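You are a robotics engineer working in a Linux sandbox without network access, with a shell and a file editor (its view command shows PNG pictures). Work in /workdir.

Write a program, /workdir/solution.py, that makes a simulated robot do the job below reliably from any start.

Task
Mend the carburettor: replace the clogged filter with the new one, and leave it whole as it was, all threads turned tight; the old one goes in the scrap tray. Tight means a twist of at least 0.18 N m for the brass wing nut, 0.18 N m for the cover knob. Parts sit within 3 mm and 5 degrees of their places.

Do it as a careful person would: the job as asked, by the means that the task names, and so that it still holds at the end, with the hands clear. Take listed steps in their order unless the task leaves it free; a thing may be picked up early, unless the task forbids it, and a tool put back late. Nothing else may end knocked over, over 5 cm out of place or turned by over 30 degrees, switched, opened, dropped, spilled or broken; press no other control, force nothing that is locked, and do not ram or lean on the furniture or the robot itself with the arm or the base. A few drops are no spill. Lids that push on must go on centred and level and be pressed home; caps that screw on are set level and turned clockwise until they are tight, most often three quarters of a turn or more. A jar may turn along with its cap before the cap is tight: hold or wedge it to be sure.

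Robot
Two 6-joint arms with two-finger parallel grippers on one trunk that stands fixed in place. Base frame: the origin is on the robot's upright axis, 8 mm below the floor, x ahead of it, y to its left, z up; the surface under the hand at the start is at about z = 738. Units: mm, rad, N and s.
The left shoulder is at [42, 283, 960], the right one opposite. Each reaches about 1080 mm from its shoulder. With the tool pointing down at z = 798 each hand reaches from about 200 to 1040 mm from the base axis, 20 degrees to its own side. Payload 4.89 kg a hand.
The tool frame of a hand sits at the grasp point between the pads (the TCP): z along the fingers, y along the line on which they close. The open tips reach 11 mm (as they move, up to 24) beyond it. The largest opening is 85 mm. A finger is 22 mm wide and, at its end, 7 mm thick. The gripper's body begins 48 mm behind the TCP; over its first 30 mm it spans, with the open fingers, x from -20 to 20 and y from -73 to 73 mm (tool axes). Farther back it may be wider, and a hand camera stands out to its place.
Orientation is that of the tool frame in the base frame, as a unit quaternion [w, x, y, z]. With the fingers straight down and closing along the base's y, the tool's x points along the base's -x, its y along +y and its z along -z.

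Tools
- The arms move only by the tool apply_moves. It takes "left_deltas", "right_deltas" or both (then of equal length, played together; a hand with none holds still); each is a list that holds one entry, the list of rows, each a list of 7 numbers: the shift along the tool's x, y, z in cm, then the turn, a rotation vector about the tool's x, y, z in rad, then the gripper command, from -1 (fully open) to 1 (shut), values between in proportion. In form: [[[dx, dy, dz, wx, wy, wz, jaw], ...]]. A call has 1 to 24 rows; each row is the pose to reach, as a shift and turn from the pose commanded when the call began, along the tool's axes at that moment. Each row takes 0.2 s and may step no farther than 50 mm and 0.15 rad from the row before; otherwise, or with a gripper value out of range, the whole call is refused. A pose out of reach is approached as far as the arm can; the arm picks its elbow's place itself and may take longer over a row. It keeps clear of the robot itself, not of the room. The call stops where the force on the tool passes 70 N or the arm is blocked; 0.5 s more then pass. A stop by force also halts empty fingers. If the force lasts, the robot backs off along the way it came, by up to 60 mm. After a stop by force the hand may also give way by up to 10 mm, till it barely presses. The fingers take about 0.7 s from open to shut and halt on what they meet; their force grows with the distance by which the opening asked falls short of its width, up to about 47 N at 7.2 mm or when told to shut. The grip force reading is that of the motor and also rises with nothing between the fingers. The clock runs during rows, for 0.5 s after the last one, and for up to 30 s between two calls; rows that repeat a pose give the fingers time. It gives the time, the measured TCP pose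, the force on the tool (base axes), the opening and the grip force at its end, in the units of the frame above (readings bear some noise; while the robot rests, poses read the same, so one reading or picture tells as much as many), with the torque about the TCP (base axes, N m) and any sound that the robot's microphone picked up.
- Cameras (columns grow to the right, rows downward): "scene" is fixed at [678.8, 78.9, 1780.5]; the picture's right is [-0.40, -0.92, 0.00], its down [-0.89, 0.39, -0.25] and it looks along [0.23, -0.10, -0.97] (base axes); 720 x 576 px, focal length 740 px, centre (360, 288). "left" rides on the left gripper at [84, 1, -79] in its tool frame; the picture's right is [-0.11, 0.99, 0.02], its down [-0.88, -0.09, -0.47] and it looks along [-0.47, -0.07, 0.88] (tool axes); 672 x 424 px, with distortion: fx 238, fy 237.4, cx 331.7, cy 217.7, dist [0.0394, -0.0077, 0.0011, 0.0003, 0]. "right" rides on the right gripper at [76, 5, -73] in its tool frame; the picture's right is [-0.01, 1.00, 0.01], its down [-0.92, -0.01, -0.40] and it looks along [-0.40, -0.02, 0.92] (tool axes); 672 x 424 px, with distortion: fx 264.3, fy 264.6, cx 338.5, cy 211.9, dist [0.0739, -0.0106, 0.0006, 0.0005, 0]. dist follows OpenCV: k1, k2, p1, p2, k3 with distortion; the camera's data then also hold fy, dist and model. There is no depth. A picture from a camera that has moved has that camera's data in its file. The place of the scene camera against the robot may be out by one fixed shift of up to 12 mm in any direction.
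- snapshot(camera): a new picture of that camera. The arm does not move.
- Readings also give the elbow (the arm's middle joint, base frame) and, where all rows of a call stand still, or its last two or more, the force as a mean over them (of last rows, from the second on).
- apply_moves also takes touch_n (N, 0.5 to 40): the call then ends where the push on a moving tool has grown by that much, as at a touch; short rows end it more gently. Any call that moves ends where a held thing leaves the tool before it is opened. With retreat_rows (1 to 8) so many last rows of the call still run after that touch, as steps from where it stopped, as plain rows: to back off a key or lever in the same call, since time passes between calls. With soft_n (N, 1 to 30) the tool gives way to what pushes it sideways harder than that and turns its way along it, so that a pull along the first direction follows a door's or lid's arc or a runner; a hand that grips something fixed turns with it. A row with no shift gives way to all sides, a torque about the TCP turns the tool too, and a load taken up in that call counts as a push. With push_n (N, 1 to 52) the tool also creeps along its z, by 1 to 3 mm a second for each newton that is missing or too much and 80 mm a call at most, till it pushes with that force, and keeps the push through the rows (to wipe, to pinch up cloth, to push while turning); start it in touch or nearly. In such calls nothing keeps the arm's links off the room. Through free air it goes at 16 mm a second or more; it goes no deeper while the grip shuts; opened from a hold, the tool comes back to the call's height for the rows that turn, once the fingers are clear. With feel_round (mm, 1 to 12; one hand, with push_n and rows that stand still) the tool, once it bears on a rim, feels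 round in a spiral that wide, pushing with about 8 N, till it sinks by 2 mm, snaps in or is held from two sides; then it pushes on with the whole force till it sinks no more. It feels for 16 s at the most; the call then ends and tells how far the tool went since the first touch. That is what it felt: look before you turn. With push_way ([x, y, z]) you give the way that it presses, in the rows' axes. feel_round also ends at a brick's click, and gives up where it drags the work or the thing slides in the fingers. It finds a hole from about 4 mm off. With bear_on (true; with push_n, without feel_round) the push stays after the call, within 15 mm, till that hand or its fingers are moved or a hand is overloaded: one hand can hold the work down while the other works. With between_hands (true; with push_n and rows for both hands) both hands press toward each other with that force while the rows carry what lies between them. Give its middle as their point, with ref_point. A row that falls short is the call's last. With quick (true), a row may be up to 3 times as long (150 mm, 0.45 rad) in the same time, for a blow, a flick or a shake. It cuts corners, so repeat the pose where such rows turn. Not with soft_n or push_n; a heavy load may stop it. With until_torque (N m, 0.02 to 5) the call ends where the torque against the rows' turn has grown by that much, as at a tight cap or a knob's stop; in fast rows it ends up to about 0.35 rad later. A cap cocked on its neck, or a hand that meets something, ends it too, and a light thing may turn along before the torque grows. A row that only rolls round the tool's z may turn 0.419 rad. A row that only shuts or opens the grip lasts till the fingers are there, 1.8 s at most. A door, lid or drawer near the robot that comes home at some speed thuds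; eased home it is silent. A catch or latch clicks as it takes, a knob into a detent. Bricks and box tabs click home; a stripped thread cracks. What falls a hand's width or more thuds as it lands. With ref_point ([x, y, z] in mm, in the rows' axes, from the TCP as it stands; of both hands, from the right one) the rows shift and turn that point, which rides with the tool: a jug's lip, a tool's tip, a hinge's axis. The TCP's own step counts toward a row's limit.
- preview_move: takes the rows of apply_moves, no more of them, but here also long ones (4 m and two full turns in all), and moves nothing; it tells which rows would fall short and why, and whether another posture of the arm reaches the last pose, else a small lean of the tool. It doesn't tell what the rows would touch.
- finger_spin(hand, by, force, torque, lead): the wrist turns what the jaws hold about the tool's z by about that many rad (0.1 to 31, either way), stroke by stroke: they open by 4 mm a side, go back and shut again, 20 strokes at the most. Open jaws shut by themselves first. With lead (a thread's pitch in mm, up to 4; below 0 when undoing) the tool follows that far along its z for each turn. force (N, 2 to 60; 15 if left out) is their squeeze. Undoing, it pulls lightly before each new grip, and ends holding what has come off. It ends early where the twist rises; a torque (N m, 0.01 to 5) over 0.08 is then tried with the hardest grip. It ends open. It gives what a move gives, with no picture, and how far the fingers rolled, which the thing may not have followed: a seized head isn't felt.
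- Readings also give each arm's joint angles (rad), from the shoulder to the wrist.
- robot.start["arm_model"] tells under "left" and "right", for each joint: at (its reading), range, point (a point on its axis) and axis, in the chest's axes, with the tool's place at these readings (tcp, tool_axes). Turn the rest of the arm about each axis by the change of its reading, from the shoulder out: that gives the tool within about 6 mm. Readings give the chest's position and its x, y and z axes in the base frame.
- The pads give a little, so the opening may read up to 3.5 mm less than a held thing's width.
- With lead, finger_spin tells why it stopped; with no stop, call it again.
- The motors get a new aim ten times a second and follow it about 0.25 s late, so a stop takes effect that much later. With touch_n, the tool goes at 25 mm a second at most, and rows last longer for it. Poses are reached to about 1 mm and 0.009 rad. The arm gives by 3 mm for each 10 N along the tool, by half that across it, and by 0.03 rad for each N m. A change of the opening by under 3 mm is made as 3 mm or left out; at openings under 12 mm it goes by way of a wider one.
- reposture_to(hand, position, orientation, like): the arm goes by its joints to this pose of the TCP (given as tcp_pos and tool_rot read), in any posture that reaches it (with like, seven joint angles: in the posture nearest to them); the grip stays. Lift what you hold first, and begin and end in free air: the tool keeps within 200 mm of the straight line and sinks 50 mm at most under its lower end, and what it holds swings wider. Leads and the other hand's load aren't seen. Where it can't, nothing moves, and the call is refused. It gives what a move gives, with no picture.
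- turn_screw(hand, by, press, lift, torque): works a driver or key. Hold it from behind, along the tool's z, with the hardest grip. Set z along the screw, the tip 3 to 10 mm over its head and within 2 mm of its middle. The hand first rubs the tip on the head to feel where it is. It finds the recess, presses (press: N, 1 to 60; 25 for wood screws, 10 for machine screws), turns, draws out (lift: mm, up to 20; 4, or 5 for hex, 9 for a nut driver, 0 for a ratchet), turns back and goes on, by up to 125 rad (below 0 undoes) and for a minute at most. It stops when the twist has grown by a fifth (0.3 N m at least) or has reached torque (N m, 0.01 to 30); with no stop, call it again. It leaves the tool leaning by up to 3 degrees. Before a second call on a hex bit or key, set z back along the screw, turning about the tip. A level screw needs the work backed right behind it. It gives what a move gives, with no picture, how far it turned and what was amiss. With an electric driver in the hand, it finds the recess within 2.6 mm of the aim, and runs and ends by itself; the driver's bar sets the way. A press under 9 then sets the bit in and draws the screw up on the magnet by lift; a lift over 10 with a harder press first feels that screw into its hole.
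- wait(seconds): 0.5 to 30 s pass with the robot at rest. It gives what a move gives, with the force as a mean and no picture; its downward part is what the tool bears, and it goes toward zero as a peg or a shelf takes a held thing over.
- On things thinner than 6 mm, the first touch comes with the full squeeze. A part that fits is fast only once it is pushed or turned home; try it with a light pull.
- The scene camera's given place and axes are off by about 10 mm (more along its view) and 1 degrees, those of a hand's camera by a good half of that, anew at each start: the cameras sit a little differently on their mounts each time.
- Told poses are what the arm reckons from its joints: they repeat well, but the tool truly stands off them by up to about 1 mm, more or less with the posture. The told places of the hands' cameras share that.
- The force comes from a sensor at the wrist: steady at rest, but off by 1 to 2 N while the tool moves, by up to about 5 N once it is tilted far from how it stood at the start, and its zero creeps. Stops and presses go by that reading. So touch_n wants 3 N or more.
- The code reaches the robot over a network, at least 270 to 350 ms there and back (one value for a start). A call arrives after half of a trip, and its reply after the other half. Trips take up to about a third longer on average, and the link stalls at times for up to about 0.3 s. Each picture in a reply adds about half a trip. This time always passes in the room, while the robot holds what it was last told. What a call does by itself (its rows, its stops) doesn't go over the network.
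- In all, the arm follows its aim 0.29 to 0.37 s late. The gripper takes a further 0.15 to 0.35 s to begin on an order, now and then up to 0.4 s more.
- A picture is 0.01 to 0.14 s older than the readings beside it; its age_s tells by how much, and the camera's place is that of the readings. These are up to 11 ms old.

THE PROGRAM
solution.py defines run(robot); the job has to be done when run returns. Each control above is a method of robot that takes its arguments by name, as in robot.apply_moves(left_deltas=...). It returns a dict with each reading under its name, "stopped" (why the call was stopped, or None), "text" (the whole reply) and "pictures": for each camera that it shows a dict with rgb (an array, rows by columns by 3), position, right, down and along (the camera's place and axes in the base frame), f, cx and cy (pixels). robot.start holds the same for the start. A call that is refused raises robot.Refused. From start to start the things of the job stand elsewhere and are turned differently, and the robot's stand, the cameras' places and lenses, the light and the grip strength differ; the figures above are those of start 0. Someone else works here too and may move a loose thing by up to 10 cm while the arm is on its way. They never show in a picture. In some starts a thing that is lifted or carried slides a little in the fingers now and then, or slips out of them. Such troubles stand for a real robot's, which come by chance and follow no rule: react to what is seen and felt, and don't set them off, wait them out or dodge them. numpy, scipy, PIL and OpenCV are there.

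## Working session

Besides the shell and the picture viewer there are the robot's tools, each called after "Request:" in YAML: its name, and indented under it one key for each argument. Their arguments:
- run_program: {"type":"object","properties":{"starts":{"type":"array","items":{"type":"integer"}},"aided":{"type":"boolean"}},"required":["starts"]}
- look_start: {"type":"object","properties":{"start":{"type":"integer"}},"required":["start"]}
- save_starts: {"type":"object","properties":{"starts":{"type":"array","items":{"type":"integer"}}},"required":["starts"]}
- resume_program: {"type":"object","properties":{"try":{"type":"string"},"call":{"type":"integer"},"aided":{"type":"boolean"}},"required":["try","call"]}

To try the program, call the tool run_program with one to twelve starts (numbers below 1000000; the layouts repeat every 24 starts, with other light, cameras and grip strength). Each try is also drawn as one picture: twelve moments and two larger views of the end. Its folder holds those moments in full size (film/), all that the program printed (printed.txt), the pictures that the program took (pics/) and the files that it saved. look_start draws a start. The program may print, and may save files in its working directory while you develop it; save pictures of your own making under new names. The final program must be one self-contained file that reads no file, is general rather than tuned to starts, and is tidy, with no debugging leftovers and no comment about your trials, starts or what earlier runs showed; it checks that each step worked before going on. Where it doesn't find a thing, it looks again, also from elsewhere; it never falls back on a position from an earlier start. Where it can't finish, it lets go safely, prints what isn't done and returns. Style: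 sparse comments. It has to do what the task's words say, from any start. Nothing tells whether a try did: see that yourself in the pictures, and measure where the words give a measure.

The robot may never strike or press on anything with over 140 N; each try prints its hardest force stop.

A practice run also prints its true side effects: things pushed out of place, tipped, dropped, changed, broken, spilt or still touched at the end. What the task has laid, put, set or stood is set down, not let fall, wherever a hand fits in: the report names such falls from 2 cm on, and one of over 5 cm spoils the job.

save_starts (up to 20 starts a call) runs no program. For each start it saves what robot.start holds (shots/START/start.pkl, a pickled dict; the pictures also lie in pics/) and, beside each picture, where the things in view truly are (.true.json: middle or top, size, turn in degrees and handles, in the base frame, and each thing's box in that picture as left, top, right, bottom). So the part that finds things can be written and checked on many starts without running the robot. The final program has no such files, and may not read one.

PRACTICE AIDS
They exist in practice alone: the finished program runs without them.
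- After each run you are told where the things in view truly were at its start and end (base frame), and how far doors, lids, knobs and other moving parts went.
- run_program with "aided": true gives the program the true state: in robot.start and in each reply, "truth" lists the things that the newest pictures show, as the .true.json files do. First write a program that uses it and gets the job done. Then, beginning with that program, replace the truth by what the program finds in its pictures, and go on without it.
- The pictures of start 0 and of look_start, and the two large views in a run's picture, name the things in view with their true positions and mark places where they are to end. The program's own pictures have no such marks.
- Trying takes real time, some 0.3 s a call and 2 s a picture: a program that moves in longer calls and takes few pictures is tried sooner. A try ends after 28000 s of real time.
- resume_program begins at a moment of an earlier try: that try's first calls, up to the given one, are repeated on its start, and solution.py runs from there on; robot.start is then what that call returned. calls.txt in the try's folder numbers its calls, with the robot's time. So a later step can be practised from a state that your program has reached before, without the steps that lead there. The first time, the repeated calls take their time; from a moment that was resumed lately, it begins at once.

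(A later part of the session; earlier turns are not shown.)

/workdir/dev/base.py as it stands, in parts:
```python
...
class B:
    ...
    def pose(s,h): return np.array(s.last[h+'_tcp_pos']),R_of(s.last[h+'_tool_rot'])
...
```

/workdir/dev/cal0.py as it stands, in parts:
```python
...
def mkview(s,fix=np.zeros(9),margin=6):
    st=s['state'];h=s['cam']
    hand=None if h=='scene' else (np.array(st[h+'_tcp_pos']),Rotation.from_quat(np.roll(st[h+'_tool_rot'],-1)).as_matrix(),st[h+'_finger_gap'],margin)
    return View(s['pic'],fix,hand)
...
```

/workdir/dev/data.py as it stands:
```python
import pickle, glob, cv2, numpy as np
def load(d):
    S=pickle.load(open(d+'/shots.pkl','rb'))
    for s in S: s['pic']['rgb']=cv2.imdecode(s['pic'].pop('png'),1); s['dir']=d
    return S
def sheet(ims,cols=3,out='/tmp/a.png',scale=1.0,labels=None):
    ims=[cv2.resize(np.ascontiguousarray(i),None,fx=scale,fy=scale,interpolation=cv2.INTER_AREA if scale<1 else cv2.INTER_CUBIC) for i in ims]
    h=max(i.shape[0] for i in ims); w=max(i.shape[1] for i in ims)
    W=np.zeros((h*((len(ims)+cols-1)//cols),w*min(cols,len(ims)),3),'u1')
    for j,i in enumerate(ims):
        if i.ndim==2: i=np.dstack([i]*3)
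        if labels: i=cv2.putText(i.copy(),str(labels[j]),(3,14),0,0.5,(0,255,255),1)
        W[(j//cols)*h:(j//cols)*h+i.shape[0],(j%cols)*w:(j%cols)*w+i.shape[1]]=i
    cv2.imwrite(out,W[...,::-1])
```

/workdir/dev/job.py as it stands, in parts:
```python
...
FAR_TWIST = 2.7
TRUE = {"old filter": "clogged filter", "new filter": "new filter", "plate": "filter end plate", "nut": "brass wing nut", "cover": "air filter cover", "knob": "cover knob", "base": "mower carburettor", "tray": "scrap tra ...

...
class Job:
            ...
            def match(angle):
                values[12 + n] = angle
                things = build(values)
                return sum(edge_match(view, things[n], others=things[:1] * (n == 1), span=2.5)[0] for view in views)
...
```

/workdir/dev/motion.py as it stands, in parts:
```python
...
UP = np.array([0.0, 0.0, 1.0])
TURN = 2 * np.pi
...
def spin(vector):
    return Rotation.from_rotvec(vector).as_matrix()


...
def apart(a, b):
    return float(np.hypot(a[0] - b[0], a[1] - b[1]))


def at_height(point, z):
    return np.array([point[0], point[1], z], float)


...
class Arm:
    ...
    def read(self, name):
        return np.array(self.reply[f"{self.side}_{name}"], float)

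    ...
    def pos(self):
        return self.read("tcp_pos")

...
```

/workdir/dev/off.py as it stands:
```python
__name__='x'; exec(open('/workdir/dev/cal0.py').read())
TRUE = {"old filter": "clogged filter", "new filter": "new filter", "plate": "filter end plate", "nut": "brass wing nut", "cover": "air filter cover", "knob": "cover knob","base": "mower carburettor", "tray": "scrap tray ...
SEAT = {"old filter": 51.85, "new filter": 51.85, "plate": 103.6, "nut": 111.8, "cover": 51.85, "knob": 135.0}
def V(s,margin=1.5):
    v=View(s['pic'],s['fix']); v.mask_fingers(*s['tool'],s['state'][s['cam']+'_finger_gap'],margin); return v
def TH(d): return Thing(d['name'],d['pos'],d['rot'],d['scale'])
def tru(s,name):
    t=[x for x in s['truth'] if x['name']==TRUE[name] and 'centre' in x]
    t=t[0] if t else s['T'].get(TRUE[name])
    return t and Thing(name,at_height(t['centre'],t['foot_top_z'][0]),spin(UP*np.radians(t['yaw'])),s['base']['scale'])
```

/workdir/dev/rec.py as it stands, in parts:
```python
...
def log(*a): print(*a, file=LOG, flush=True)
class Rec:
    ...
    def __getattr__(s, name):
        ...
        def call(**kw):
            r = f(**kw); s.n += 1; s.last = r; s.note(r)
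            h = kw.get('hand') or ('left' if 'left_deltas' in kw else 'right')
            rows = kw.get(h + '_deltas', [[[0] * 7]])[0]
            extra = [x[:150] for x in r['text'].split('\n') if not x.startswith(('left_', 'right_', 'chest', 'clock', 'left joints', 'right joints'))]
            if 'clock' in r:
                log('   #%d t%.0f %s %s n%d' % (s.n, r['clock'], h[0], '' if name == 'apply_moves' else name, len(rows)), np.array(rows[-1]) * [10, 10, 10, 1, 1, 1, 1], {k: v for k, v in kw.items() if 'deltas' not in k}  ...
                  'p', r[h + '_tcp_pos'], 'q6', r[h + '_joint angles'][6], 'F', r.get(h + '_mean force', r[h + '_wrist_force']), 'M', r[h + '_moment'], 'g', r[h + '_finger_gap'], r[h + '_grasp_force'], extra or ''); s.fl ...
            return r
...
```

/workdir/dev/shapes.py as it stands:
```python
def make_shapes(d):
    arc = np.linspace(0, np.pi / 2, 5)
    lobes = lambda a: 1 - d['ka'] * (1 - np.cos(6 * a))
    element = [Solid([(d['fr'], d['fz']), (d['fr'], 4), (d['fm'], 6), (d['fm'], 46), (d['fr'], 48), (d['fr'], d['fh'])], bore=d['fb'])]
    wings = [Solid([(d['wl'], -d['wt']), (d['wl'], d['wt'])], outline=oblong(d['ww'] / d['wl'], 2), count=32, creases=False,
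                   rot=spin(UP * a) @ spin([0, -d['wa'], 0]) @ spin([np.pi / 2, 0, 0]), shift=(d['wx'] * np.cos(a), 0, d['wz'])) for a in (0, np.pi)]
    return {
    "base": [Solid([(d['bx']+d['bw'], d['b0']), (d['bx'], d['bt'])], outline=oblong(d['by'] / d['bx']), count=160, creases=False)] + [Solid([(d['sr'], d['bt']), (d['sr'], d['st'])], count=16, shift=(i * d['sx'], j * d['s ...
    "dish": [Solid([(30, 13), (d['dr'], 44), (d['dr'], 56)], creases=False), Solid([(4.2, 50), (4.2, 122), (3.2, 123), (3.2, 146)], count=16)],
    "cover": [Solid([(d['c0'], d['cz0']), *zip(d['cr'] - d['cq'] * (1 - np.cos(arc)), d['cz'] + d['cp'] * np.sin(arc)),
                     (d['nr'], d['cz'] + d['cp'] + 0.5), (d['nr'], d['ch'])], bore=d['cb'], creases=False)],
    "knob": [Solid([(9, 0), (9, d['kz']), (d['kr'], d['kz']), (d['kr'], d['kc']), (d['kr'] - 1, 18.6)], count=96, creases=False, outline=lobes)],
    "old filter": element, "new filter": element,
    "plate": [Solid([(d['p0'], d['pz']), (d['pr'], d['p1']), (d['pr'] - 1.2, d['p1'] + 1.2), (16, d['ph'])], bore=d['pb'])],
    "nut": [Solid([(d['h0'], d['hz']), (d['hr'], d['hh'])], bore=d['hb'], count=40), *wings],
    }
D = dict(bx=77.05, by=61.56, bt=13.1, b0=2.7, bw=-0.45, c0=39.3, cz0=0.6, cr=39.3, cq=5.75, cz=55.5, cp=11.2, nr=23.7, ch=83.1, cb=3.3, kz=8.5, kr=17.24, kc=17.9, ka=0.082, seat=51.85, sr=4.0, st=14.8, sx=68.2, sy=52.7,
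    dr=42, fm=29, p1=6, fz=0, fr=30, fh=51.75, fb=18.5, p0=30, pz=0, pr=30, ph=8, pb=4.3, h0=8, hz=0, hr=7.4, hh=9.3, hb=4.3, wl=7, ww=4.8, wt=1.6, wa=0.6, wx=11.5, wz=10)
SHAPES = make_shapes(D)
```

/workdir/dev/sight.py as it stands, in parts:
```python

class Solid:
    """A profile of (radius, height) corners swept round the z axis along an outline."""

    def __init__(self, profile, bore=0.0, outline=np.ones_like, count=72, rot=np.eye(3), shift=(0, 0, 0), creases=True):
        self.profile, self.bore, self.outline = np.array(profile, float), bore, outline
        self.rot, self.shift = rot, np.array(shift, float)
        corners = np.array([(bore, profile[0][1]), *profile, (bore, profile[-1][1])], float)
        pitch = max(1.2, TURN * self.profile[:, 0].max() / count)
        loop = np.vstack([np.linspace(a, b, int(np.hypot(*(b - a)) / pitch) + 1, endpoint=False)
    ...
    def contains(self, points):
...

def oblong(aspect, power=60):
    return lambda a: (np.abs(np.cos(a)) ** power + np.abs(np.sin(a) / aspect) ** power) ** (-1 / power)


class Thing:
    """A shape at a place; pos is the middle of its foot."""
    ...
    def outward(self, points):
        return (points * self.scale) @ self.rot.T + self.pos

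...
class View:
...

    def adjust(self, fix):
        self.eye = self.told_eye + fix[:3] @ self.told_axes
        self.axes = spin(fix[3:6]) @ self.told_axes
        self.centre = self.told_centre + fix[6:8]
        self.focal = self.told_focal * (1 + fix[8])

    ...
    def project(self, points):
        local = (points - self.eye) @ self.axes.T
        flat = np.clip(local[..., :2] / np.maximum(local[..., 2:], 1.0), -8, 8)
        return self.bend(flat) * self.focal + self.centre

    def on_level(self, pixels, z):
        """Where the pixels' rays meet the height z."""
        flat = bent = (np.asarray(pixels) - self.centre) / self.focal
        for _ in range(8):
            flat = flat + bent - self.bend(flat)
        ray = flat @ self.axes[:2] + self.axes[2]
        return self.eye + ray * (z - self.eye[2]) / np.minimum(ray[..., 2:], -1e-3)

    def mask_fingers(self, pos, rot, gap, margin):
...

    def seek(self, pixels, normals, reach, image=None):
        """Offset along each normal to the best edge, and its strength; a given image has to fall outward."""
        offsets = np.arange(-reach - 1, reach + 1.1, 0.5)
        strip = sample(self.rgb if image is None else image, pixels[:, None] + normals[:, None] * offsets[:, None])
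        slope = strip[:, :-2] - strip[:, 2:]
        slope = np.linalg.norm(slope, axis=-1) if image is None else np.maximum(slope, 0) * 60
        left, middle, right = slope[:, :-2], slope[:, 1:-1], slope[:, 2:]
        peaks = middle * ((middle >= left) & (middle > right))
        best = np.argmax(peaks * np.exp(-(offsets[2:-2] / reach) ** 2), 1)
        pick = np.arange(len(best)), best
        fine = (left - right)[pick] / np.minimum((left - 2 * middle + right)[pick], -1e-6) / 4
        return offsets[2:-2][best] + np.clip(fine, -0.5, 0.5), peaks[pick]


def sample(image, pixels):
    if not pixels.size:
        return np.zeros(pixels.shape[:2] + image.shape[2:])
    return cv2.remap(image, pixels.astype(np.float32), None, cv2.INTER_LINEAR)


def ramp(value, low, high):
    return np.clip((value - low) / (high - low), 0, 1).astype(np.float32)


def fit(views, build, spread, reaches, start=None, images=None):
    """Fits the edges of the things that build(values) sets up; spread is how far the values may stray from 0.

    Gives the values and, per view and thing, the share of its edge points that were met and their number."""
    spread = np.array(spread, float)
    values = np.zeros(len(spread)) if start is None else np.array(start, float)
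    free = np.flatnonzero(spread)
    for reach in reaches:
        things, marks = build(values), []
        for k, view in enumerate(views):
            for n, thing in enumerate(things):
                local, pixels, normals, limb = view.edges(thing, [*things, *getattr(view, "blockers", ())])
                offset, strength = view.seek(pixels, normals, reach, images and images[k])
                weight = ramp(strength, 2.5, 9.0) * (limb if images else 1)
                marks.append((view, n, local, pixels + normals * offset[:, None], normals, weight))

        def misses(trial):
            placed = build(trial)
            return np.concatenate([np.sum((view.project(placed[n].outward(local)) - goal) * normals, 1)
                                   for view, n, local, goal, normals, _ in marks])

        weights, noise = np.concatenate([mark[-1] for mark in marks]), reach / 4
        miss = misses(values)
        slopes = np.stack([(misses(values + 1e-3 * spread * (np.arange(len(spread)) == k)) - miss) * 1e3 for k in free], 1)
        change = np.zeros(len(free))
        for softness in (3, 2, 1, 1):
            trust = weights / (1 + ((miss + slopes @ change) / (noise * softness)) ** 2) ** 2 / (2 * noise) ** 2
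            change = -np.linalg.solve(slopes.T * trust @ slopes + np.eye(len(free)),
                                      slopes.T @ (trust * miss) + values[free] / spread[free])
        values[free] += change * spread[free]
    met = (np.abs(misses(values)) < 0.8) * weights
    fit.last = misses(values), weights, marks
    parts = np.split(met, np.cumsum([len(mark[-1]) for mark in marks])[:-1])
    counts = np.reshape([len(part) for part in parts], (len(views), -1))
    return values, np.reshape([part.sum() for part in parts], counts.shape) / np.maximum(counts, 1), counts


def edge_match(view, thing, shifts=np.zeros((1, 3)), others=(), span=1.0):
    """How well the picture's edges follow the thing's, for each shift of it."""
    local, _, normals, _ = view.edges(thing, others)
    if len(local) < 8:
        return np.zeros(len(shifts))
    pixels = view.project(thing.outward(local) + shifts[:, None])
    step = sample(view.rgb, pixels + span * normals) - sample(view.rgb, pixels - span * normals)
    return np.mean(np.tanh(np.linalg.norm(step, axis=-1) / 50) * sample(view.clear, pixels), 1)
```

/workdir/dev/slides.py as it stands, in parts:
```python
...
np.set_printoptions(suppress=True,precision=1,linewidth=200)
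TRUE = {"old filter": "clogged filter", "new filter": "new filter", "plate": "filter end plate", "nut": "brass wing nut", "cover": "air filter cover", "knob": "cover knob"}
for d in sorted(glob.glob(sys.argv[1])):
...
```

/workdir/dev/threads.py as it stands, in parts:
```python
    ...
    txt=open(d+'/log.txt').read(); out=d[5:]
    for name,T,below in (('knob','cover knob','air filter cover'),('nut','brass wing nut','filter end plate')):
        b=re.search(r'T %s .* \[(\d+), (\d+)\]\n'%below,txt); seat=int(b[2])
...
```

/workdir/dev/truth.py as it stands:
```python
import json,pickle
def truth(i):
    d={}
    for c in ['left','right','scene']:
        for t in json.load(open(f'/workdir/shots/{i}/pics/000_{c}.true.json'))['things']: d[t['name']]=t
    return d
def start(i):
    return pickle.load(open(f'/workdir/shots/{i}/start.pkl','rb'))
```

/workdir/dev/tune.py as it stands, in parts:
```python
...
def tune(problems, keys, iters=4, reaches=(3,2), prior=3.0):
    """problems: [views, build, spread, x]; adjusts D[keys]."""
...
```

View /tmp/a.png

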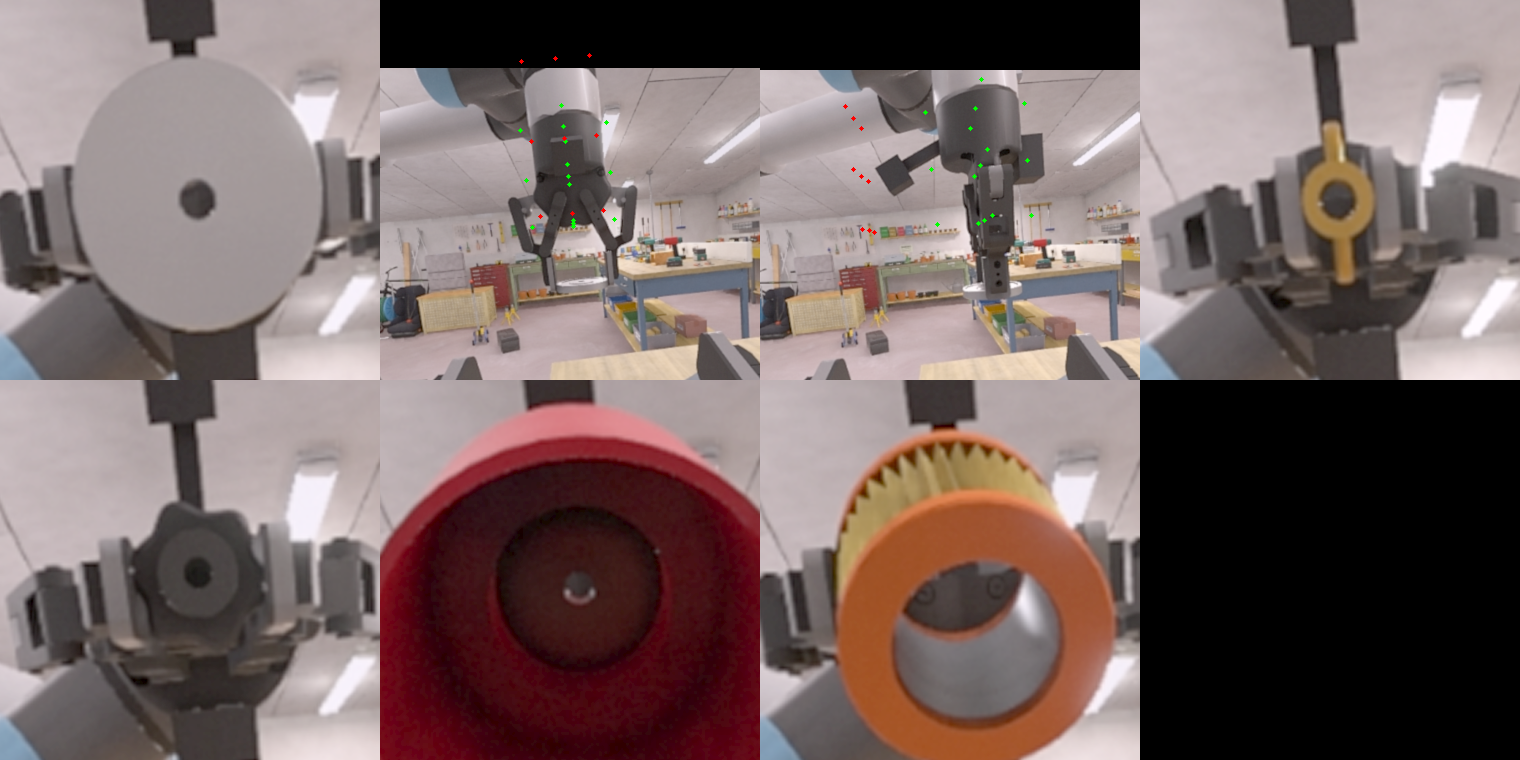

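```bash
cd /workdir && cat >> dev/off.py <<'E'
def load2(d):
    """Early aided runs, with the better calibration put in."""
    S=load(d); runs=sorted(glob.glob('runs/02[01]_*'))
    if d not in runs: return S
    Y=pickle.load(open('/workdir/dev/caly.pkl','rb'))[1][2*runs.index(d):][:2]
    cams=[[s['cam'] for s in S if s['tag']==t][0] for t in ('cal','cal2')]
    for s in S:
        if 'fix' in s:
            y,foot,st=Y[cams.index(s['cam'])]; s['fix']=y[:9]; s['dz']=foot[2]-s['base']['pos'][2]; s['s0']=s['base']['scale']
            s['base']=dict(s['base'],pos=at_height(s['base']['pos'],foot[2]),scale=st)
    return S
E
cp /tmp/caly.pkl dev/; python3 - <<'E'
import pickle
s=open('/workdir/dev/shapes.py').read()
s=s.replace("(d['nr'], d['ch'])]","(d['nr'], d['ch']), (d['nr'] - 2.5, d['ct'])]").replace("(9, 0), (9, d['kz'])","(9.5, 0), (9.5, d['kz'])").replace("(d['kr'] - 1, 18.6)","(d['kr'] - 1.5, 18.6)")
D=pickle.load(open('/tmp/caly.pkl','rb'))[0]
D={k:round(float(v),3) for k,v in D.items()}; D.update(ct=83.2,kc=17.3,h0=8.15,hr=7.17,hh=9.2,wl=7.8,ww=5.2,wt=1.7,wx=11,wz=9.2,p1=5.2)
s=s[:s.index('D = dict')]+'D = %r\nSHAPES = make_shapes(D)\n'%D
open('/workdir/dev/shapes.py','w').write(s)
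E
cat > /tmp/t.py <<'E'
exec(open('dev/off.py').read()); exec(open('dev/tune.py').read())
P={'nut':[],'plate':[],'filter':[],'knob':[],'cover':[]}
for d in sorted(glob.glob('runs/02[01]_*')):
    S=load2(d); seen={}
    for s in S:
        for n in ('nut','plate','old filter','new filter','knob','cover'):
            if not s['tag'].endswith(n) or s['tag'].startswith(('cracked','blocked')): continue
            seen[s['tag']]=seen.get(s['tag'],0)+1
            if seen[s['tag']]>1 or s['T'][TRUE[n]]['tilt']>0: continue
            t=tru(s,n); b=TH(s['base']); v=V(s); v.blockers=[Thing('dish',b.pos,scale=b.scale)]*(n not in('knob',))
            if apart(t.pos,b.pos)<2 and n=='nut' and not s['held']: t.pos[:2]=b.pos[:2]
            P[n.split()[-1]].append([[v],(lambda x,t=t:[Thing(t.name,t.pos+x[:3],spin(UP*x[3])@t.rot,t.scale)]),[1,1,.25,.03*(n in('nut','knob'))],None])
tune(P['nut'],dict(h0=1,hz=1,hr=1,hh=1,hb=1,wl=1,ww=1,wt=1,wa=.1,wx=1,wz=1),6)
tune(P['plate'],dict(p0=1,pz=1,pr=1,p1=1,ph=1,pb=1),4)
tune(P['filter'],dict(fr=1,fz=1,fm=1,fh=1,fb=1),4)
tune(P['knob'],dict(kr=1,kz=1,kc=1,ka=.03),4)
tune(P['cover'],dict(nr=1,ch=1,ct=1,cb=1,cr=1,cz=1),4)
for k in P: X=np.array([p[3] for p in P[k]]); print(k,len(X),X.mean(0),X.std(0))
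E
time python3 /tmp/t.py | grep -v '^[0-2] mad'
```

```text
3 mad 0.269 [0.79]
4 mad 0.268 [0.79]
5 mad 0.265 [0.79]
{'h0': 8.257, 'hz': 0.347, 'hr': 7.228, 'hh': 9.345, 'hb': 4.291, 'wl': 8.095, 'ww': 5.447, 'wt': 1.67, 'wa': 0.654, 'wx': 10.793, 'wz': 9.042}
3 mad 0.281 [0.77]
{'p0': 29.767, 'pz': 0.299, 'pr': 29.967, 'p1': 5.17, 'ph': 8.363, 'pb': 4.289}
3 mad 0.351 [0.76]
{'fr': 29.567, 'fz': 2.809, 'fm': 29.294, 'fh': 52.873, 'fb': 18.489}
3 mad 0.168 [0.94]
{'kr': 17.306, 'kz': 8.164, 'kc': 17.519, 'ka': 0.084}
3 mad 0.269 [0.83]
{'nr': 23.924, 'ch': 80.812, 'ct': 82.819, 'cb': 3.391, 'cr': 39.413, 'cz': 55.138}
nut 64 [ 0.01 -0.02  0.   -0.  ] [0.33 0.4  0.03 0.01]
plate 70 [-0.05  0.04 -0.01  0.  ] [0.46 0.42 0.12 0.  ]
filter 99 [ 0.31 -0.14  0.02  0.  ] [0.54 0.47 0.14 0.  ]
knob 65 [-0.22  0.01 -0.02 -0.  ] [0.5  0.43 0.11 0.01]
cover 78 [-0.28  0.03  0.    0.  ] [0.35 0.45 0.13 0.  ]
real	0m19.537s
user	0m18.480s
sys	0m1.208s
```

```bash
cd /workdir && python3 - <<'E'
s=open('/workdir/dev/shapes.py').read()
D=eval(s[s.index('D = ')+4:].split('\n')[0])
D.update({'h0': 8.25, 'hz': 0.3, 'hr': 7.25, 'hh': 9.3, 'hb': 4.3, 'wl': 8.1, 'ww': 5.45, 'wt': 1.7, 'wa': 0.654, 'wx': 10.8, 'wz': 9.0,'p0': 29.8, 'pz': 0.3, 'pr': 30, 'p1': 5.2, 'ph': 8.3, 'pb': 4.3,'fr': 29.75, 'fz': 0.5, 'fm': 29.0, 'fh': 52, 'fb': 18.6,'kr': 17.3, 'kz': 8.2, 'kc': 17.5, 'ka': 0.084,'nr': 23.9, 'ch': 81.1, 'ct': 83.1, 'cb': 3.4, 'cr': 39.45})
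open('/workdir/dev/shapes.py','w').write(s[:s.index('D = ')]+'D = %r\nSHAPES = make_shapes(D)\n'%D)
E
cat > /tmp/t.py <<'E'
exec(open('dev/off.py').read())
from truth import *
F={}
def feat(c):
    l=np.log(c+6.); return np.stack([l[...,0]-l[...,1],l[...,1]-l[...,2],l.max(-1)],-1)
rng=np.random.default_rng(0)
def disc(r0,r1,z,n=40):
    a=rng.uniform(0,TURN,n); r=np.sqrt(rng.uniform(r0**2,r1**2,n)); return np.c_[r*np.cos(a),r*np.sin(a),z+0*a]
TOP={'nut':(5,6.5,9),'plate':(8,27,7),'old filter':(21,27,52),'new filter':(21,27,52),'knob':(0,11,18),'cover':(18,22,83)}
for d in sorted(glob.glob('runs/02[01]_*')):
    S=load2(d); W={}
    for cam in ('left','right'):
        px=[]
        for s in S:
            if s['cam']==cam and s['tag'].startswith('cal'):
                v=V(s); p=v.project(disc(120,170,0,200)+s['base']['pos'])[None]; px.append(sample(v.rgb,p)[0][sample(v.clear,p)[0]>0])
        W[cam]=np.median(feat(np.concatenate(px)),0); F.setdefault('WOOD abs',[]).append(W[cam][None])
    for s in S:
        for n in TOP:
            if s['tag'] in('left '+n,'locate '+n) and n not in s['mounted'] or s['tag']=='locate old filter'=='locate '+n:
                v=V(s); t=tru(s,n)
                for k,pts in ((n,t.outward(disc(*TOP[n]))),('wood',t.outward(disc(45,60,0)) if n in('nut','knob','plate') else None),('shadow',t.outward(disc(17,20,0)) if n in('nut',) else None)):
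                    if pts is None: continue
                    p=v.project(pts)[None]; F.setdefault(k,[]).append((feat(sample(v.rgb,p)[0])-W[s['cam']])[sample(v.clear,p)[0]>0])
                    if k in('plate','knob'): F.setdefault(k+' abs',[]).append(F[k][-1]+W[s['cam']])
        if s['tag']=='tray':
            v=V(s); t=s['T']['scrap tray']; p=v.project(disc(30,50,0)+at_height(t['centre'],t['foot_top_z'][0]))[None]
            f=(feat(sample(v.rgb,p)[0])-W[s['cam']]); F.setdefault('tray',[]).append(f[f[:,0]<-.1])
for k,f in F.items():
    f=np.concatenate(f); print('%-12s'%k,len(f),*[np.percentile(f[:,j],[1,10,50,90,99]) for j in range(3)])
E
python3 /tmp/t.py
```

```text
Traceback (most recent call last):
  File "/tmp/t.py", line 20, in <module>
    if s['tag'] in('left '+n,'locate '+n) and n not in s['mounted'] or s['tag']=='locate old filter'=='locate '+n:
                                                       ~^^^^^^^^^^^
KeyError: 'mounted'
```

```bash
cd /workdir && sed -i "s/^    for s in S:$/    for s in [s for s in S if 'fix' in s]:/" /tmp/t.py && python3 /tmp/t.py
```

```text
WOOD abs     28 [0.04 0.08 0.16 0.26 0.32] [0.13 0.19 0.35 0.45 0.53] [4.9  4.96 5.17 5.31 5.42]
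knob         760 [-0.25 -0.22 -0.14 -0.06 -0.04] [-0.46 -0.43 -0.31 -0.2  -0.17] [-1.2  -1.06 -0.81 -0.67 -0.57]
knob abs     760 [-0.1  -0.07  0.03  0.09  0.16] [-0.08 -0.    0.06  0.09  0.1 ] [4.05 4.12 4.32 4.51 4.61]
wood         2244 [-0.04 -0.02 -0.    0.01  0.03] [-0.09 -0.05 -0.01  0.01  0.03] [-0.23 -0.11 -0.01  0.09  0.15]
cover        760 [0.73 1.01 1.21 1.4  1.59] [-0.45 -0.32 -0.01  0.28  0.52] [-0.16 -0.11  0.08  0.18  0.25]
nut          880 [-0.14 -0.01  0.06  0.16  0.21] [-0.34  0.25  0.4   0.58  0.69] [-0.45 -0.21  0.08  0.35  0.42]
shadow       868 [-0.05 -0.02 -0.    0.02  0.14] [-0.1  -0.05 -0.02  0.01  0.5 ] [-0.4  -0.23 -0.1   0.03  0.15]
plate        880 [-0.24 -0.21 -0.15 -0.06 -0.06] [-0.5  -0.44 -0.32 -0.17 -0.11] [-0.37 -0.09  0.16  0.42  0.48]
plate abs    880 [-0.1  -0.07  0.01  0.08  0.14] [-0.06 -0.01  0.04  0.09  0.11] [4.82 4.96 5.34 5.56 5.56]
old filter   1102 [0.16 0.18 0.24 0.33 0.36] [-0.02  0.01  0.08  0.19  0.22] [-0.7  -0.6  -0.48 -0.38 -0.26]
tray         634 [-0.67 -0.6  -0.52 -0.42 -0.23] [-0.2  -0.05  0.06  0.17  0.21] [-1.35 -1.08 -0.64 -0.44 -0.34]
new filter   621 [0.48 0.55 0.62 0.66 0.68] [0.3  0.33 0.65 0.99 1.07] [-0.03  0.02  0.2   0.3   0.32]
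```

```bash
cd /workdir && mkdir -p old && cp -r dev old/dev1 && mkdir -p src && cat > src/a_motion.py <<'E'
"""Changes the carburettor's air filter: knob, cover, wing nut and end plate come off and go back on."""
from collections import namedtuple
from itertools import product

import cv2
import numpy as np
from scipy import ndimage
from scipy.spatial import cKDTree
from scipy.spatial.transform import Rotation

UP = np.array([0.0, 0.0, 1.0])
TURN = 2 * np.pi


class Trouble(Exception):
    """A step did not work out; it may be tried again."""


def spin(vector):
    return Rotation.from_rotvec(vector).as_matrix()


def unit(v):
    return v / (np.linalg.norm(v, axis=-1, keepdims=True) + 1e-12)


def wrap(angle, period=TURN):
    return (angle + period / 2) % period - period / 2


def ramp(value, low, high):
    return np.clip((value - low) / (high - low), 0, 1).astype(np.float32)


def apart(a, b):
    return np.hypot(a[..., 0] - b[0], a[..., 1] - b[1])


def at_height(point, z):
    return np.array([point[0], point[1], z], float)


# Arms

def tool_frame(yaw, lean=0.0):
    """Fingers down, closing line level; lean swings the fingers toward the camera's side."""
    return spin(UP * yaw) @ np.diag([-1.0, 1.0, -1.0]) @ spin([0.0, lean, 0.0])


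def tip_length(gap):
    return np.sqrt(57.5 ** 2 - (gap / 2 - 5.5) ** 2) - 33.2


def finger_sections(gap, side, margin=0.0):
    """Corners of a finger's cross-sections from its tip to its root, in tool axes."""
    tip = tip_length(gap)
    levels = [(tip + margin, 11, 8), (tip - 38, 11, 24), (tip - 42, 19, 34), (-70, 20, 45 - gap / 6)]
    return np.array([[(x * (half + margin), side * (gap / 2 + y), z) for x in (-1, 0, 1)
                      for y in (-margin, thick + margin)] for z, half, thick in levels])


def hand_points(gap):
    """Points on the fingers, the gripper's body and the camera, in tool axes."""
    fingers = [np.linspace(a, b, 6).reshape(-1, 3) for side in (-1, 1)
               for a, b in zip(finger_sections(gap, side), finger_sections(gap, side)[1:])]
    palm = product((-20, 0, 20), (-20, 0, 20), [-48])
    body = product((-58, -30, 0, 35), (-38, 0, 38), (-88, -125))
    camera = product((60, 85, 105), (-18, 0, 18), (-72, -105))
    return np.vstack([*fingers, *palm, *body, *camera])


class Arm:
    """One arm, with the pose that it was last told."""

    LINKS, OFFSET, WRIST, TOOL = 817.0, 134.0, 100.0, 242.0

    def __init__(self, robot, side):
        self.robot, self.side, self.reply = robot, side, robot.start
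        self.sign = 1 if side == "left" else -1
        self.base = np.add(robot.start["chest position"], robot.start["arm_model"][side]["point"][0])
        self.opening = min(self.gap, 85.0)
        self.held = None
        self.resync()

    def read(self, name):
        return np.array(self.reply[f"{self.side}_{name}"], float)

    @property
    def pos(self):
        return self.read("tcp_pos")

    @property
    def rot(self):
        return Rotation.from_quat(np.roll(self.read("tool_rot"), -1)).as_matrix()

    @property
    def gap(self):
        return float(self.read("finger_gap"))

    @property
    def twist(self):
        return self.sign * self.read("joint angles")[6]

    @property
    def yaw(self):
        rough = self.twist - self.sign * self.read("joint angles")[0]
        return rough + wrap(np.arctan2(-self.aim_rot[0, 1], self.aim_rot[1, 1]) - rough)

    @property
    def lean(self):
        return np.arctan2(self.aim_rot[2, 0], -self.aim_rot[2, 2])

    @property
    def load(self):
        return self.held.carried(self.pos, self.rot)

    def resync(self):
        self.aim, self.aim_rot = self.pos, self.rot

    def heading(self, point):
        """Yaw of the tool over a point when the wrist is not twisted."""
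        way = point[:2] - self.base[:2]
        return np.arctan2(way[1], way[0]) + self.sign * np.arcsin(min(1, self.OFFSET / np.hypot(*way)))

    def posture(self, pos, yaw, lean):
        """How far the arm is from full stretch at this pose, and the twist of its wrist."""
        rot = tool_frame(yaw, lean)
        wrist = pos - self.TOOL * rot[:, 2]
        normal = spin(UP * self.heading(wrist))[:, 1]
        link = unit(np.cross(rot[:, 2], normal))
        stretch = np.linalg.norm(np.cross(wrist - self.WRIST * link - self.base, normal))
        rough = yaw - self.heading(wrist)
        return self.LINKS - stretch, rough + wrap(np.arctan2(-link @ rot[:, 1], -link @ rot[:, 0]) - rough)

    def reaches(self, pos, yaw, lean):
        slack, twist = self.posture(pos, yaw, lean)
        return (12 if abs(lean) > 0.1 else 0) < slack < 550 and abs(twist) < 2.9

    def reachable(self, pos, yaw, lean):
        """The position, drawn toward the shoulder as far as needed."""
        pos = np.array(pos, float)
        while self.posture(pos, yaw, lean)[0] < 1:
            pos[:2] -= unit(pos[:2] - self.base[:2]) / 2
        return pos

    def play(self, poses, **options):
        """Runs (position, rotation, opening) rows in one call; true if it was stopped."""
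        rows, last = [], np.zeros(3)
        for pos, rot, opening in poses:
            turn = Rotation.from_matrix(self.aim_rot.T @ rot).as_rotvec()
            last = min(turn, turn - TURN * unit(turn), key=lambda t: np.linalg.norm(t - last))
            shift = self.aim_rot.T @ (pos - self.aim) / 10
            rows.append([*map(float, shift), *map(float, last), float(np.clip(1 - opening / 42.5, -1, 1))])
        self.reply = self.robot.apply_moves(**{f"{self.side}_deltas": [rows]}, **options)
        begin = self.aim
        self.aim, self.aim_rot, self.opening = poses[-1]
        stopped = self.reply["stopped"] or ""
        if "row's line" in stopped:
            way = unit(self.aim - begin)
            self.aim = begin + way * (way @ (self.pos - begin))
        elif stopped or "push_n" in options or "short" in self.reply["text"]:
            self.resync()
        if self.held and (self.gap < self.opening + 1.2 or "left the tool" in stopped):
            self.dropped, self.held = self.load, None
            raise Trouble(f"the {self.dropped.name} slipped out of the fingers")
        if stopped and not options:
            raise Trouble(f"the {self.side} hand was {stopped}")
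        return bool(stopped)

    def move(self, pos=None, yaw=None, lean=None, opening=None, step=40.0, rest=0, **options):
        """Goes along a straight line; true if it was stopped on the way."""
        begin = np.array([*self.aim, self.yaw, self.lean])
        end = begin.copy()
        for part, value in ((slice(0, 3), pos), (3, yaw), (4, lean)):
            if value is not None:
                end[part] = value
        end[:3] = self.reachable(end[:3], *end[3:])
        opening = self.opening if opening is None else opening
        way = end - begin
        count = int(max(1, np.ceil(np.linalg.norm(way[:3]) / step), np.ceil(np.hypot(*way[3:]) / 0.12)))
        line = [begin + way * min(k / count, 1) for k in range(1, count + rest + 1)]
        poses = [(p[:3], tool_frame(*p[3:]), opening) for p in line]
        return any(self.play(poses[k:k + 24], **options) for k in range(0, len(poses), 24))

    def roll(self, angle, sink=0.0, opening=None, step=0.4, **options):
        """Turns clockwise about the tool's axis, after setting the opening if one is given."""
        poses = [] if opening is None else [(self.aim, self.aim_rot, opening)]
        opening = self.opening if opening is None else opening
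        count = int(max(1, np.ceil(abs(angle) / step)))
        for share in np.arange(1, count + 1) / count:
            poses.append((self.aim + self.aim_rot[:, 2] * sink * share,
                          self.aim_rot @ spin(UP * angle * share), opening))
        return any(self.play(poses[k:k + 24], **options) for k in range(0, len(poses), 24))

    def grip(self, opening):
        self.play([(self.aim, self.aim_rot, min(opening, 85))])
        return self.gap

    def torque(self):
        """Mean of some readings of the moment about the upright."""
        replies = [self.reply] + [self.robot.wait(seconds=0.5) for _ in range(3)]
        return np.mean([reply[f"{self.side}_moment"][2] for reply in replies])
E
python3 - <<'E'
s=open('/workdir/dev/sight.py').read()
solid=s[s.index('class Solid'):s.index('def oblong')]
open('/workdir/src/b_shapes.py','w').write('''

# Shapes, in mm at the carburettor's nominal size

'''+solid+'''def oblong(aspect, power):
    return lambda a: (np.abs(np.cos(a)) ** power + np.abs(np.sin(a) / aspect) ** power) ** (-1 / power)


ELEMENT = Solid([(29.75, 0), (29.75, 4), (29, 6), (29, 46), (29.75, 48), (29.75, 52)], bore=18.6)
SHOULDER = [(33.5 + 5.95 * np.cos(a), 55.05 + 11.1 * np.sin(a)) for a in np.linspace(0, np.pi / 2, 5)]
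SCREWS = [Solid([(4, 12.4), (4, 14.4)], count=16, shift=(x, y, 0), creases=False)
          for x in (-68.2, 68.2) for y in (-52.7, 52.7)]
WINGS = [Solid([(8.1, -1.7), (8.1, 1.7)], outline=oblong(0.673, 2), count=32, creases=False,
               rot=spin([0, -0.654 * side, 0]) @ spin([np.pi / 2, 0, 0]), shift=(10.8 * side, 0, 9))
         for side in (-1, 1)]
SHAPES = {
    "base": [Solid([(77.0, 2.55), (77.2, 12.4)], outline=oblong(0.798, 60), count=160, creases=False), *SCREWS],
    "body": [Solid([(30, 13), (42, 44), (42, 52)], creases=False),
             Solid([(4.0, 52), (4.0, 122), (3.1, 123), (3.1, 146)], count=16)],
    "old filter": [ELEMENT],
    "new filter": [ELEMENT],
    "plate": [Solid([(29.65, 0), (30, 5.2), (28.8, 6.4), (16, 8.3)], bore=4.3)],
    "nut": [Solid([(8.15, 0), (7.25, 9.3)], bore=4.3, count=40), *WINGS],
    "cover": [Solid([(39.4, 0), *SHOULDER, (23.9, 66.65), (23.9, 81.1), (21.4, 83.1)], bore=3.4, creases=False)],
    "knob": [Solid([(9.5, 0), (9.5, 8.2), (17.3, 8.2), (17.3, 17.5), (15.8, 18.6)], count=96, creases=False,
                   outline=lambda a: 1 - 0.084 * (1 - np.cos(6 * a)))],
}


class Thing:
    """A shape at a place; pos is the middle of its foot."""

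    def __init__(self, name, pos, rot=np.eye(3), scale=1.0):
        self.name, self.pos, self.rot, self.scale = name, np.array(pos, float), rot, scale
        self.solids = SHAPES[name]
        self.radius = self.solids[0].profile[:, 0].max() * scale
        self.height = self.solids[0].profile[-1, 1] * scale
        self.top = self.pos + rot[:, 2] * self.height
        self.middle = (self.pos + self.top) / 2
        self.yaw = np.arctan2(rot[1, 0], rot[0, 0])
        self.tilt = np.arccos(np.clip(rot[2, 2], -1, 1))

    def moved(self, shift=0.0, turn=(0, 0, 0), growth=0.0):
        """Shifted, and turned and grown about its middle."""
        rot = spin(turn) @ self.rot
        pos = self.middle + shift - rot[:, 2] * self.height * (1 + growth) / 2
        return Thing(self.name, pos, rot, self.scale * (1 + growth))

    def carried(self, pos, rot):
        """From the axes of a tool at this pose into the base frame."""
        return Thing(self.name, pos + rot @ self.pos, rot @ self.rot, self.scale)

    def gripped(self, pos, rot):
        """From the base frame into the axes of a tool at this pose."""
        return self.carried(-rot.T @ pos, rot.T)

    def outward(self, points):
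        return (np.asarray(points) * self.scale) @ self.rot.T + self.pos

    def inward(self, points):
        return (points - self.pos) @ self.rot / self.scale

    @property
    def cloud(self):
        return self.outward(np.vstack([solid.points for solid in self.solids]))

    @property
    def ground(self):
        """The point under its middle, level with its lowest point."""
        return at_height(self.middle, self.cloud[:, 2].min())
''')
view=s[s.index('    def adjust'):s.index('    def on_level')]
seek=s[s.index('    def seek'):s.index('def ramp')]
fit=s[s.index('def fit'):s.index('def edge_match')].replace('    fit.last = misses(values), weights, marks\n','').replace('[*things, *getattr(view, "blockers", ())]','[*things, *others]').replace('start=None, images=None','start=None, others=(), images=None')
fit=fit.replace("""        slopes = np.stack([(misses(values + 1e-3 * spread * (np.arange(len(spread)) == k)) - miss) * 1e3 for k in free], 1)
""","""        slopes = np.stack([(misses(values + nudge / 1e3) - miss) * 1e3 for nudge in np.diag(spread)[free]], 1)
""")
open('/workdir/src/c_sight.py','w').write('''

# Sight

CELL = 3.0
GRID = np.dstack(np.meshgrid(np.arange(300, 1150, CELL), np.arange(-750, 750, CELL), 0.0))

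# Ranges of log(red / green), log(green / blue) and log(brightness), less those of the bench's wood.
COLOURS = {
    "wood": [(-0.04, 0.04), (-0.08, 0.05), (-0.6, 0.3)],
    "tray": [(-1.2, -0.33), (-0.15, 0.5), (-1.8, 0.0)],
    "cover": [(0.8, 3.0), (-0.8, 0.55), (-1.3, 0.6)],
    "new filter": [(-0.1, 0.85), (0.2, 2.0), (-0.9, 0.6)],
    "old filter": [(0.14, 0.42), (-0.12, 0.3), (-1.7, -0.15)],
    "nut": [(-0.12, 0.28), (0.17, 1.5), (-1.1, 0.6)],
    "plate": [(-0.35, -0.02), (-0.6, -0.13), (-0.5, 0.8)],
    "knob": [(-0.35, 0.0), (-0.6, -0.1), (-1.9, -0.3)],
    "base": [(-0.4, 0.0), (-0.7, -0.1), (-1.9, -0.2)],
}


class View:
    """A picture with the camera that took it."""

    def __init__(self, picture, fix=np.zeros(9), wood=0.0):
        self.rgb = cv2.GaussianBlur(np.asarray(picture["rgb"], np.float32), (0, 0), 0.7)
        red, green, blue = logs = np.log(np.moveaxis(self.rgb, -1, 0) + 6)
        self.shades = np.dstack([red - green, green - blue, logs.max(0)]) - np.float32(wood)
        self.tints = {}
        self.told_eye = np.array(picture["position"], float)
        self.told_axes = np.array([picture[axis] for axis in ("right", "down", "along")], float)
        self.told_focal = np.array([picture["f"], picture.get("fy", picture["f"])], float)
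        self.told_centre = np.array([picture["cx"], picture["cy"]], float) - 0.5
        self.dist = np.array(picture.get("dist", np.zeros(5)), float)
        self.adjust(fix)
        self.clear = np.zeros(self.rgb.shape[:2], np.uint8)
        self.clear[3:-3, 3:-3] = 1

'''+view+'''    def mask_fingers(self, gap, margin):
        pos, rot = self.tool
        for side in (-1, 1):
            sections = self.project(finger_sections(gap, side, margin) @ rot.T + pos).round().astype(np.int32)
            for pair in zip(sections, sections[1:]):
                cv2.fillConvexPoly(self.clear, cv2.convexHull(np.vstack(pair)), 0)

    def tint(self, name):
        """How well each pixel has the thing's colour, from 0 to 1."""
        if name not in self.tints:
            low, high = np.float32(COLOURS[name]).T
            self.tints[name] = ramp(np.minimum(self.shades - low, high - self.shades).min(-1), -0.06, 0) * self.clear
        return self.tints[name]

    def unhidden(self, points, things):
        steps = np.concatenate([np.arange(1.5, 20, 1.5), np.arange(20, 190, 4.0)])
        rays = points[:, None] + unit(self.eye - points)[:, None] * steps[:, None]
        seen = sample(self.clear, self.project(points)[None])[0] > 0
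        for thing in things:
            for solid in thing.solids:
                seen[seen] = ~solid.contains(thing.inward(rays[seen])).any(1)
        return seen

    def edges(self, thing, others=()):
        """The thing's edge points in sight: in its own axes, as pixels, their normals, and if on its outline."""
        eye = thing.inward(self.eye)
        local, ways, outs, limb = map(np.concatenate, zip(*(solid.edges(eye) for solid in thing.solids)))
        pixels, ahead, aside = (self.project(thing.outward(local + 0.1 * step)) for step in (0, ways, outs))
        normals = unit(ahead - pixels)[:, ::-1] * [1, -1]
        normals *= np.sign(np.sum(normals * (aside - pixels), 1))[:, None]
        grown = [other.moved(growth=0.04) for other in others if other is not thing]
        seen = self.unhidden(thing.outward(local), [thing, *grown])
        return local[seen], pixels[seen], normals[seen], limb[seen]

'''+seek+fit+'''def likeness(view, thing, shifts=np.zeros((1, 3)), others=(), span=1.0):
    """For each shift of the thing: how well the picture has its edges, and its colour."""
    local, _, normals, _ = view.edges(thing, others)
    inside = thing.cloud[::len(thing.cloud) // 80 | 1]
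    inside = inside[view.unhidden(inside, others)]
    if min(len(local), len(inside)) < 8:
        return np.zeros((2, len(shifts)))
    skip = len(local) // 100 + 1
    pixels, normals = view.project(thing.outward(local[::skip]) + shifts[:, None]), normals[::skip]
    step = sample(view.rgb, pixels + span * normals) - sample(view.rgb, pixels - span * normals)
    return np.array([np.mean(np.tanh(np.linalg.norm(step, axis=-1) / 50) * sample(view.clear, pixels), 1),
                     np.mean(sample(view.tint(thing.name), view.project(inside + shifts[:, None])), 1)])


def refine(views, thing, spread, others=(), axes=np.eye(3)):
    """Fits the thing's shift and turn in the given axes; gives it with the quality of the match."""
    def build(values):
        return [thing.moved(axes @ values[:3], axes @ values[3:6], values[6])]

    values, shares, counts = fit(views, build, [*spread, 0.1 / thing.radius], [4, 2.5, 1.5, 1.5], others=others)
    found = build([*values[:6], 0])[0]
    colour = max(likeness(view, found, others=others)[1, 0] for view in views)
    return found, np.sum(shares * counts) / max(counts.sum(), 50) * ramp(colour, 0.1, 0.35)


def recognise(views, guesses, shifts, spread, others=(), axes=np.eye(3)):
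    """Tries the guessed poses at all shifts, refines the likeliest, and gives the best with its quality."""
    tried = []
    for guess in guesses:
        edges, colour = np.mean([likeness(view, guess, shifts, others, 1.8) for view in views], 0)
        scores = edges * (0.3 + colour)
        tried.append((scores.max(), guess.moved(shifts[scores.argmax()])))
    tried.sort(key=lambda entry: -entry[0])
    fits = [refine(views, thing, spread, others, axes) for _, thing in tried[:2 + len(tried) // 12]]
    return max(fits, key=lambda entry: entry[1])


def lattice(across, upright=(0,), step=2.0):
    line = np.arange(-(across // step), across // step + 1) * step
    return np.array(list(product(line, line, upright)), float)


def plan_view(views, name, z):
    """For each cell of the grid at height z, the share of the views that show the thing's colour there."""
    pixels = [view.project(GRID + z * UP) for view in views]
    tinted = sum(sample(view.tint(name), place) for view, place in zip(views, pixels))
    seen = sum(sample(view.clear, place) for view, place in zip(views, pixels))
    return tinted / np.maximum(seen, min(2, len(views)))


def sightings(views, name, radius, heights):
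    """Patches of the thing's colour and size, as (strength, point), the strongest first."""
    found = []
    for z in heights:
        plan = plan_view(views, name, z) ** 2
        inner, outer = (ndimage.gaussian_filter(plan, share * radius / CELL) for share in (0.5, 1.3))
        peaks = (inner - outer == ndimage.maximum_filter(inner - outer, 15)) & (inner - outer > 0.08)
        found += zip((inner - outer)[peaks], GRID[peaks] + z * UP)
    found.sort(key=lambda entry: -entry[0])
    return [(strength, point) for k, (strength, point) in enumerate(found)
            if all(apart(point, other) > radius + 10 for _, other in found[:k])]
''')
E
cat > dev/off.py <<'E'
import sys; sys.path.insert(0,'/workdir/dev')
from data import *
import time
for f in ('a_motion','b_shapes','c_sight'): exec(open(f'/workdir/src/{f}.py').read())
np.set_printoptions(suppress=True,precision=2,linewidth=200)
TRUE = {"old filter": "clogged filter", "new filter": "new filter", "plate": "filter end plate", "nut": "brass wing nut", "cover": "air filter cover", "knob": "cover knob","base": "mower carburettor", "tray": "scrap tray"}
SEAT = {"old filter": 51.85, "new filter": 51.85, "plate": 103.6, "nut": 111.8, "cover": 51.85, "knob": 135.0}
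def toolof(st,h): return np.array(st[h+'_tcp_pos']),Rotation.from_quat(np.roll(st[h+'_tool_rot'],-1)).as_matrix()
def startview(pic,st,h):
    v=View(pic)
    if h!='scene': v.tool=toolof(st,h); v.mask_fingers(st[h+'_finger_gap'],6)
    p=v.project(lattice(200,[730],10)[None]*[1,2,1]+[850,0,0]); v.wood=np.median(sample(v.shades,p)[sample(v.clear,p)>0],0); v.shades-=v.wood
    return v
def V(s,margin=1.5):
    v=View(s['pic'],s['fix'],s['wood']); v.tool=s['tool']; v.mask_fingers(s['state'][s['cam']+'_finger_gap'],margin); return v
def TH(d): return Thing(d['name'],d['pos'],d['rot'],d['scale'])
def tru(s,name):
    t=[x for x in s['truth'] if x['name']==TRUE[name] and 'centre' in x]
    t=t[0] if t else s['T'].get(TRUE[name])
    return t and Thing(name,at_height(t['centre'],t['foot_top_z'][0]),spin(UP*np.radians(t['yaw'])),s['base']['scale'])
def load2(d):
    S=load(d); runs=sorted(glob.glob('runs/02[01]_*'))
    if d not in runs: return S
    W={s['cam']:startview(s['pic'],s['state'],s['cam']).wood for s in S[:3]}
    Y=pickle.load(open('/workdir/dev/caly.pkl','rb'))[1][2*runs.index(d):][:2]
    cams=[[s['cam'] for s in S if s['tag']==t][0] for t in ('cal','cal2')]
    for s in S:
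        s['wood']=W[s['cam']]
        if 'fix' in s:
            y,foot,st=Y[cams.index(s['cam'])]; s['fix']=y[:9]; s['dz']=foot[2]-s['base']['pos'][2]; s['s0']=s['base']['scale']
            s['base']=dict(s['base'],pos=at_height(s['base']['pos'],foot[2]),scale=st)
    return S
def draw(v,things,z=3,half=100,others=()):
    c=v.project(things[0].middle).round().astype(int); o=c-half
    im=cv2.warpAffine(v.rgb,np.array([[z,0,-o[0]*z],[0,z,-o[1]*z]],float),(int(2*half*z),)*2,flags=cv2.INTER_CUBIC).clip(0,255).astype('u1')
    for t in things:
        for p in v.edges(t,[*things,*others])[1]: cv2.circle(im,tuple(((p-o)*z*16).astype(int).tolist()),12,(0,255,255),-1,cv2.LINE_AA,4)
    return im
E
cat > /tmp/t.py <<'E'
exec(open('dev/off.py').read())
from truth import *
E=[]
for i in range(40):
    s=start(i); T=truth(i); T=T if isinstance(T,dict) else {t['name']:t for t in T}
    views=[startview(s['pictures'][h],s,h) for h in ('scene','left','right')]
    c=T['mower carburettor']; z=c['foot_top_z'][0]; o='%2d'%i; t0=time.time(); e=[]
    for name,r,hs,tn,R in (('cover',45,np.arange(800,880,15),'mower carburettor',1000),('new filter',33,[z+40],'new filter',1070),('tray',70,[z+20],'scrap tray',1120)):
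        f=[x for x in sightings(views,name,r,hs) if min(apart(x[1],(60,420)),apart(x[1],(60,-420)))<R]
        tp=T[tn].get('centre') or T[tn]['top']
        o+=' | %s %s'%(np.array([x[0] for x in f[:2]]),f and (f[0][1]-at_height(tp,z)).round()); e+=[*(f[0][1]-at_height(tp,z)),f[0][0],f[1][0] if f[1:] else 0]
    E.append(e)
    if max(np.abs(np.array(e)[[0,1,5,6,10,11]]))>22 or min(e[3::5])<.25: print(o,'%.1fs'%(time.time()-t0))
E=np.array(E); print(E.min(0),np.median(E,0),E.max(0),sep='\n')
E
python3 /tmp/t.py
```

```text
 0 | [0.09] [-3.  1. 62.] | [0.41 0.13] [-12.  -8.  40.] | [0.52 0.11] [ 1.  4. 20.] 0.4s
 1 | [0.1] [ 21. -19.  63.] | [0.16 0.08] [-8. -8. 40.] | [0.56] [ 8. -2. 20.] 0.4s
 2 | [0.26] [-21.  18. 103.] | [0.29 0.14] [-23.   2.  40.] | [0.57] [ 1.  4. 20.] 0.4sTraceback (most recent call last):
  File "/tmp/t.py", line 11, in <module>
    o+=' | %s %s'%(np.array([x[0] for x in f[:2]]),f and (f[0][1]-at_height(tp,z)).round()); e+=[*(f[0][1]-at_height(tp,z)),f[0][0],f[1][0] if f[1:] else 0]
                                                                                                   ~^^^
IndexError: list index out of range
```

```bash
cd /workdir && cat > /tmp/v.py <<'E'
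exec(open('dev/off.py').read())
from truth import *
ims=[]
for i in (0,1,3):
    s=start(i)
    for h in ('scene','left','right'):
        v=startview(s['pictures'][h],s,h); im=v.rgb*(.5+.5*v.clear[...,None])
        for n,c in (('cover',(255,0,255)),('new filter',(0,255,255))): t=v.tint(n)[...,None]; im=im*(1-t)+t*c
        ims.append(cv2.resize(im.astype('u1'),(470,300)))
sheet(ims,3)
E
python3 /tmp/v.py
```

```text
(no output)
```

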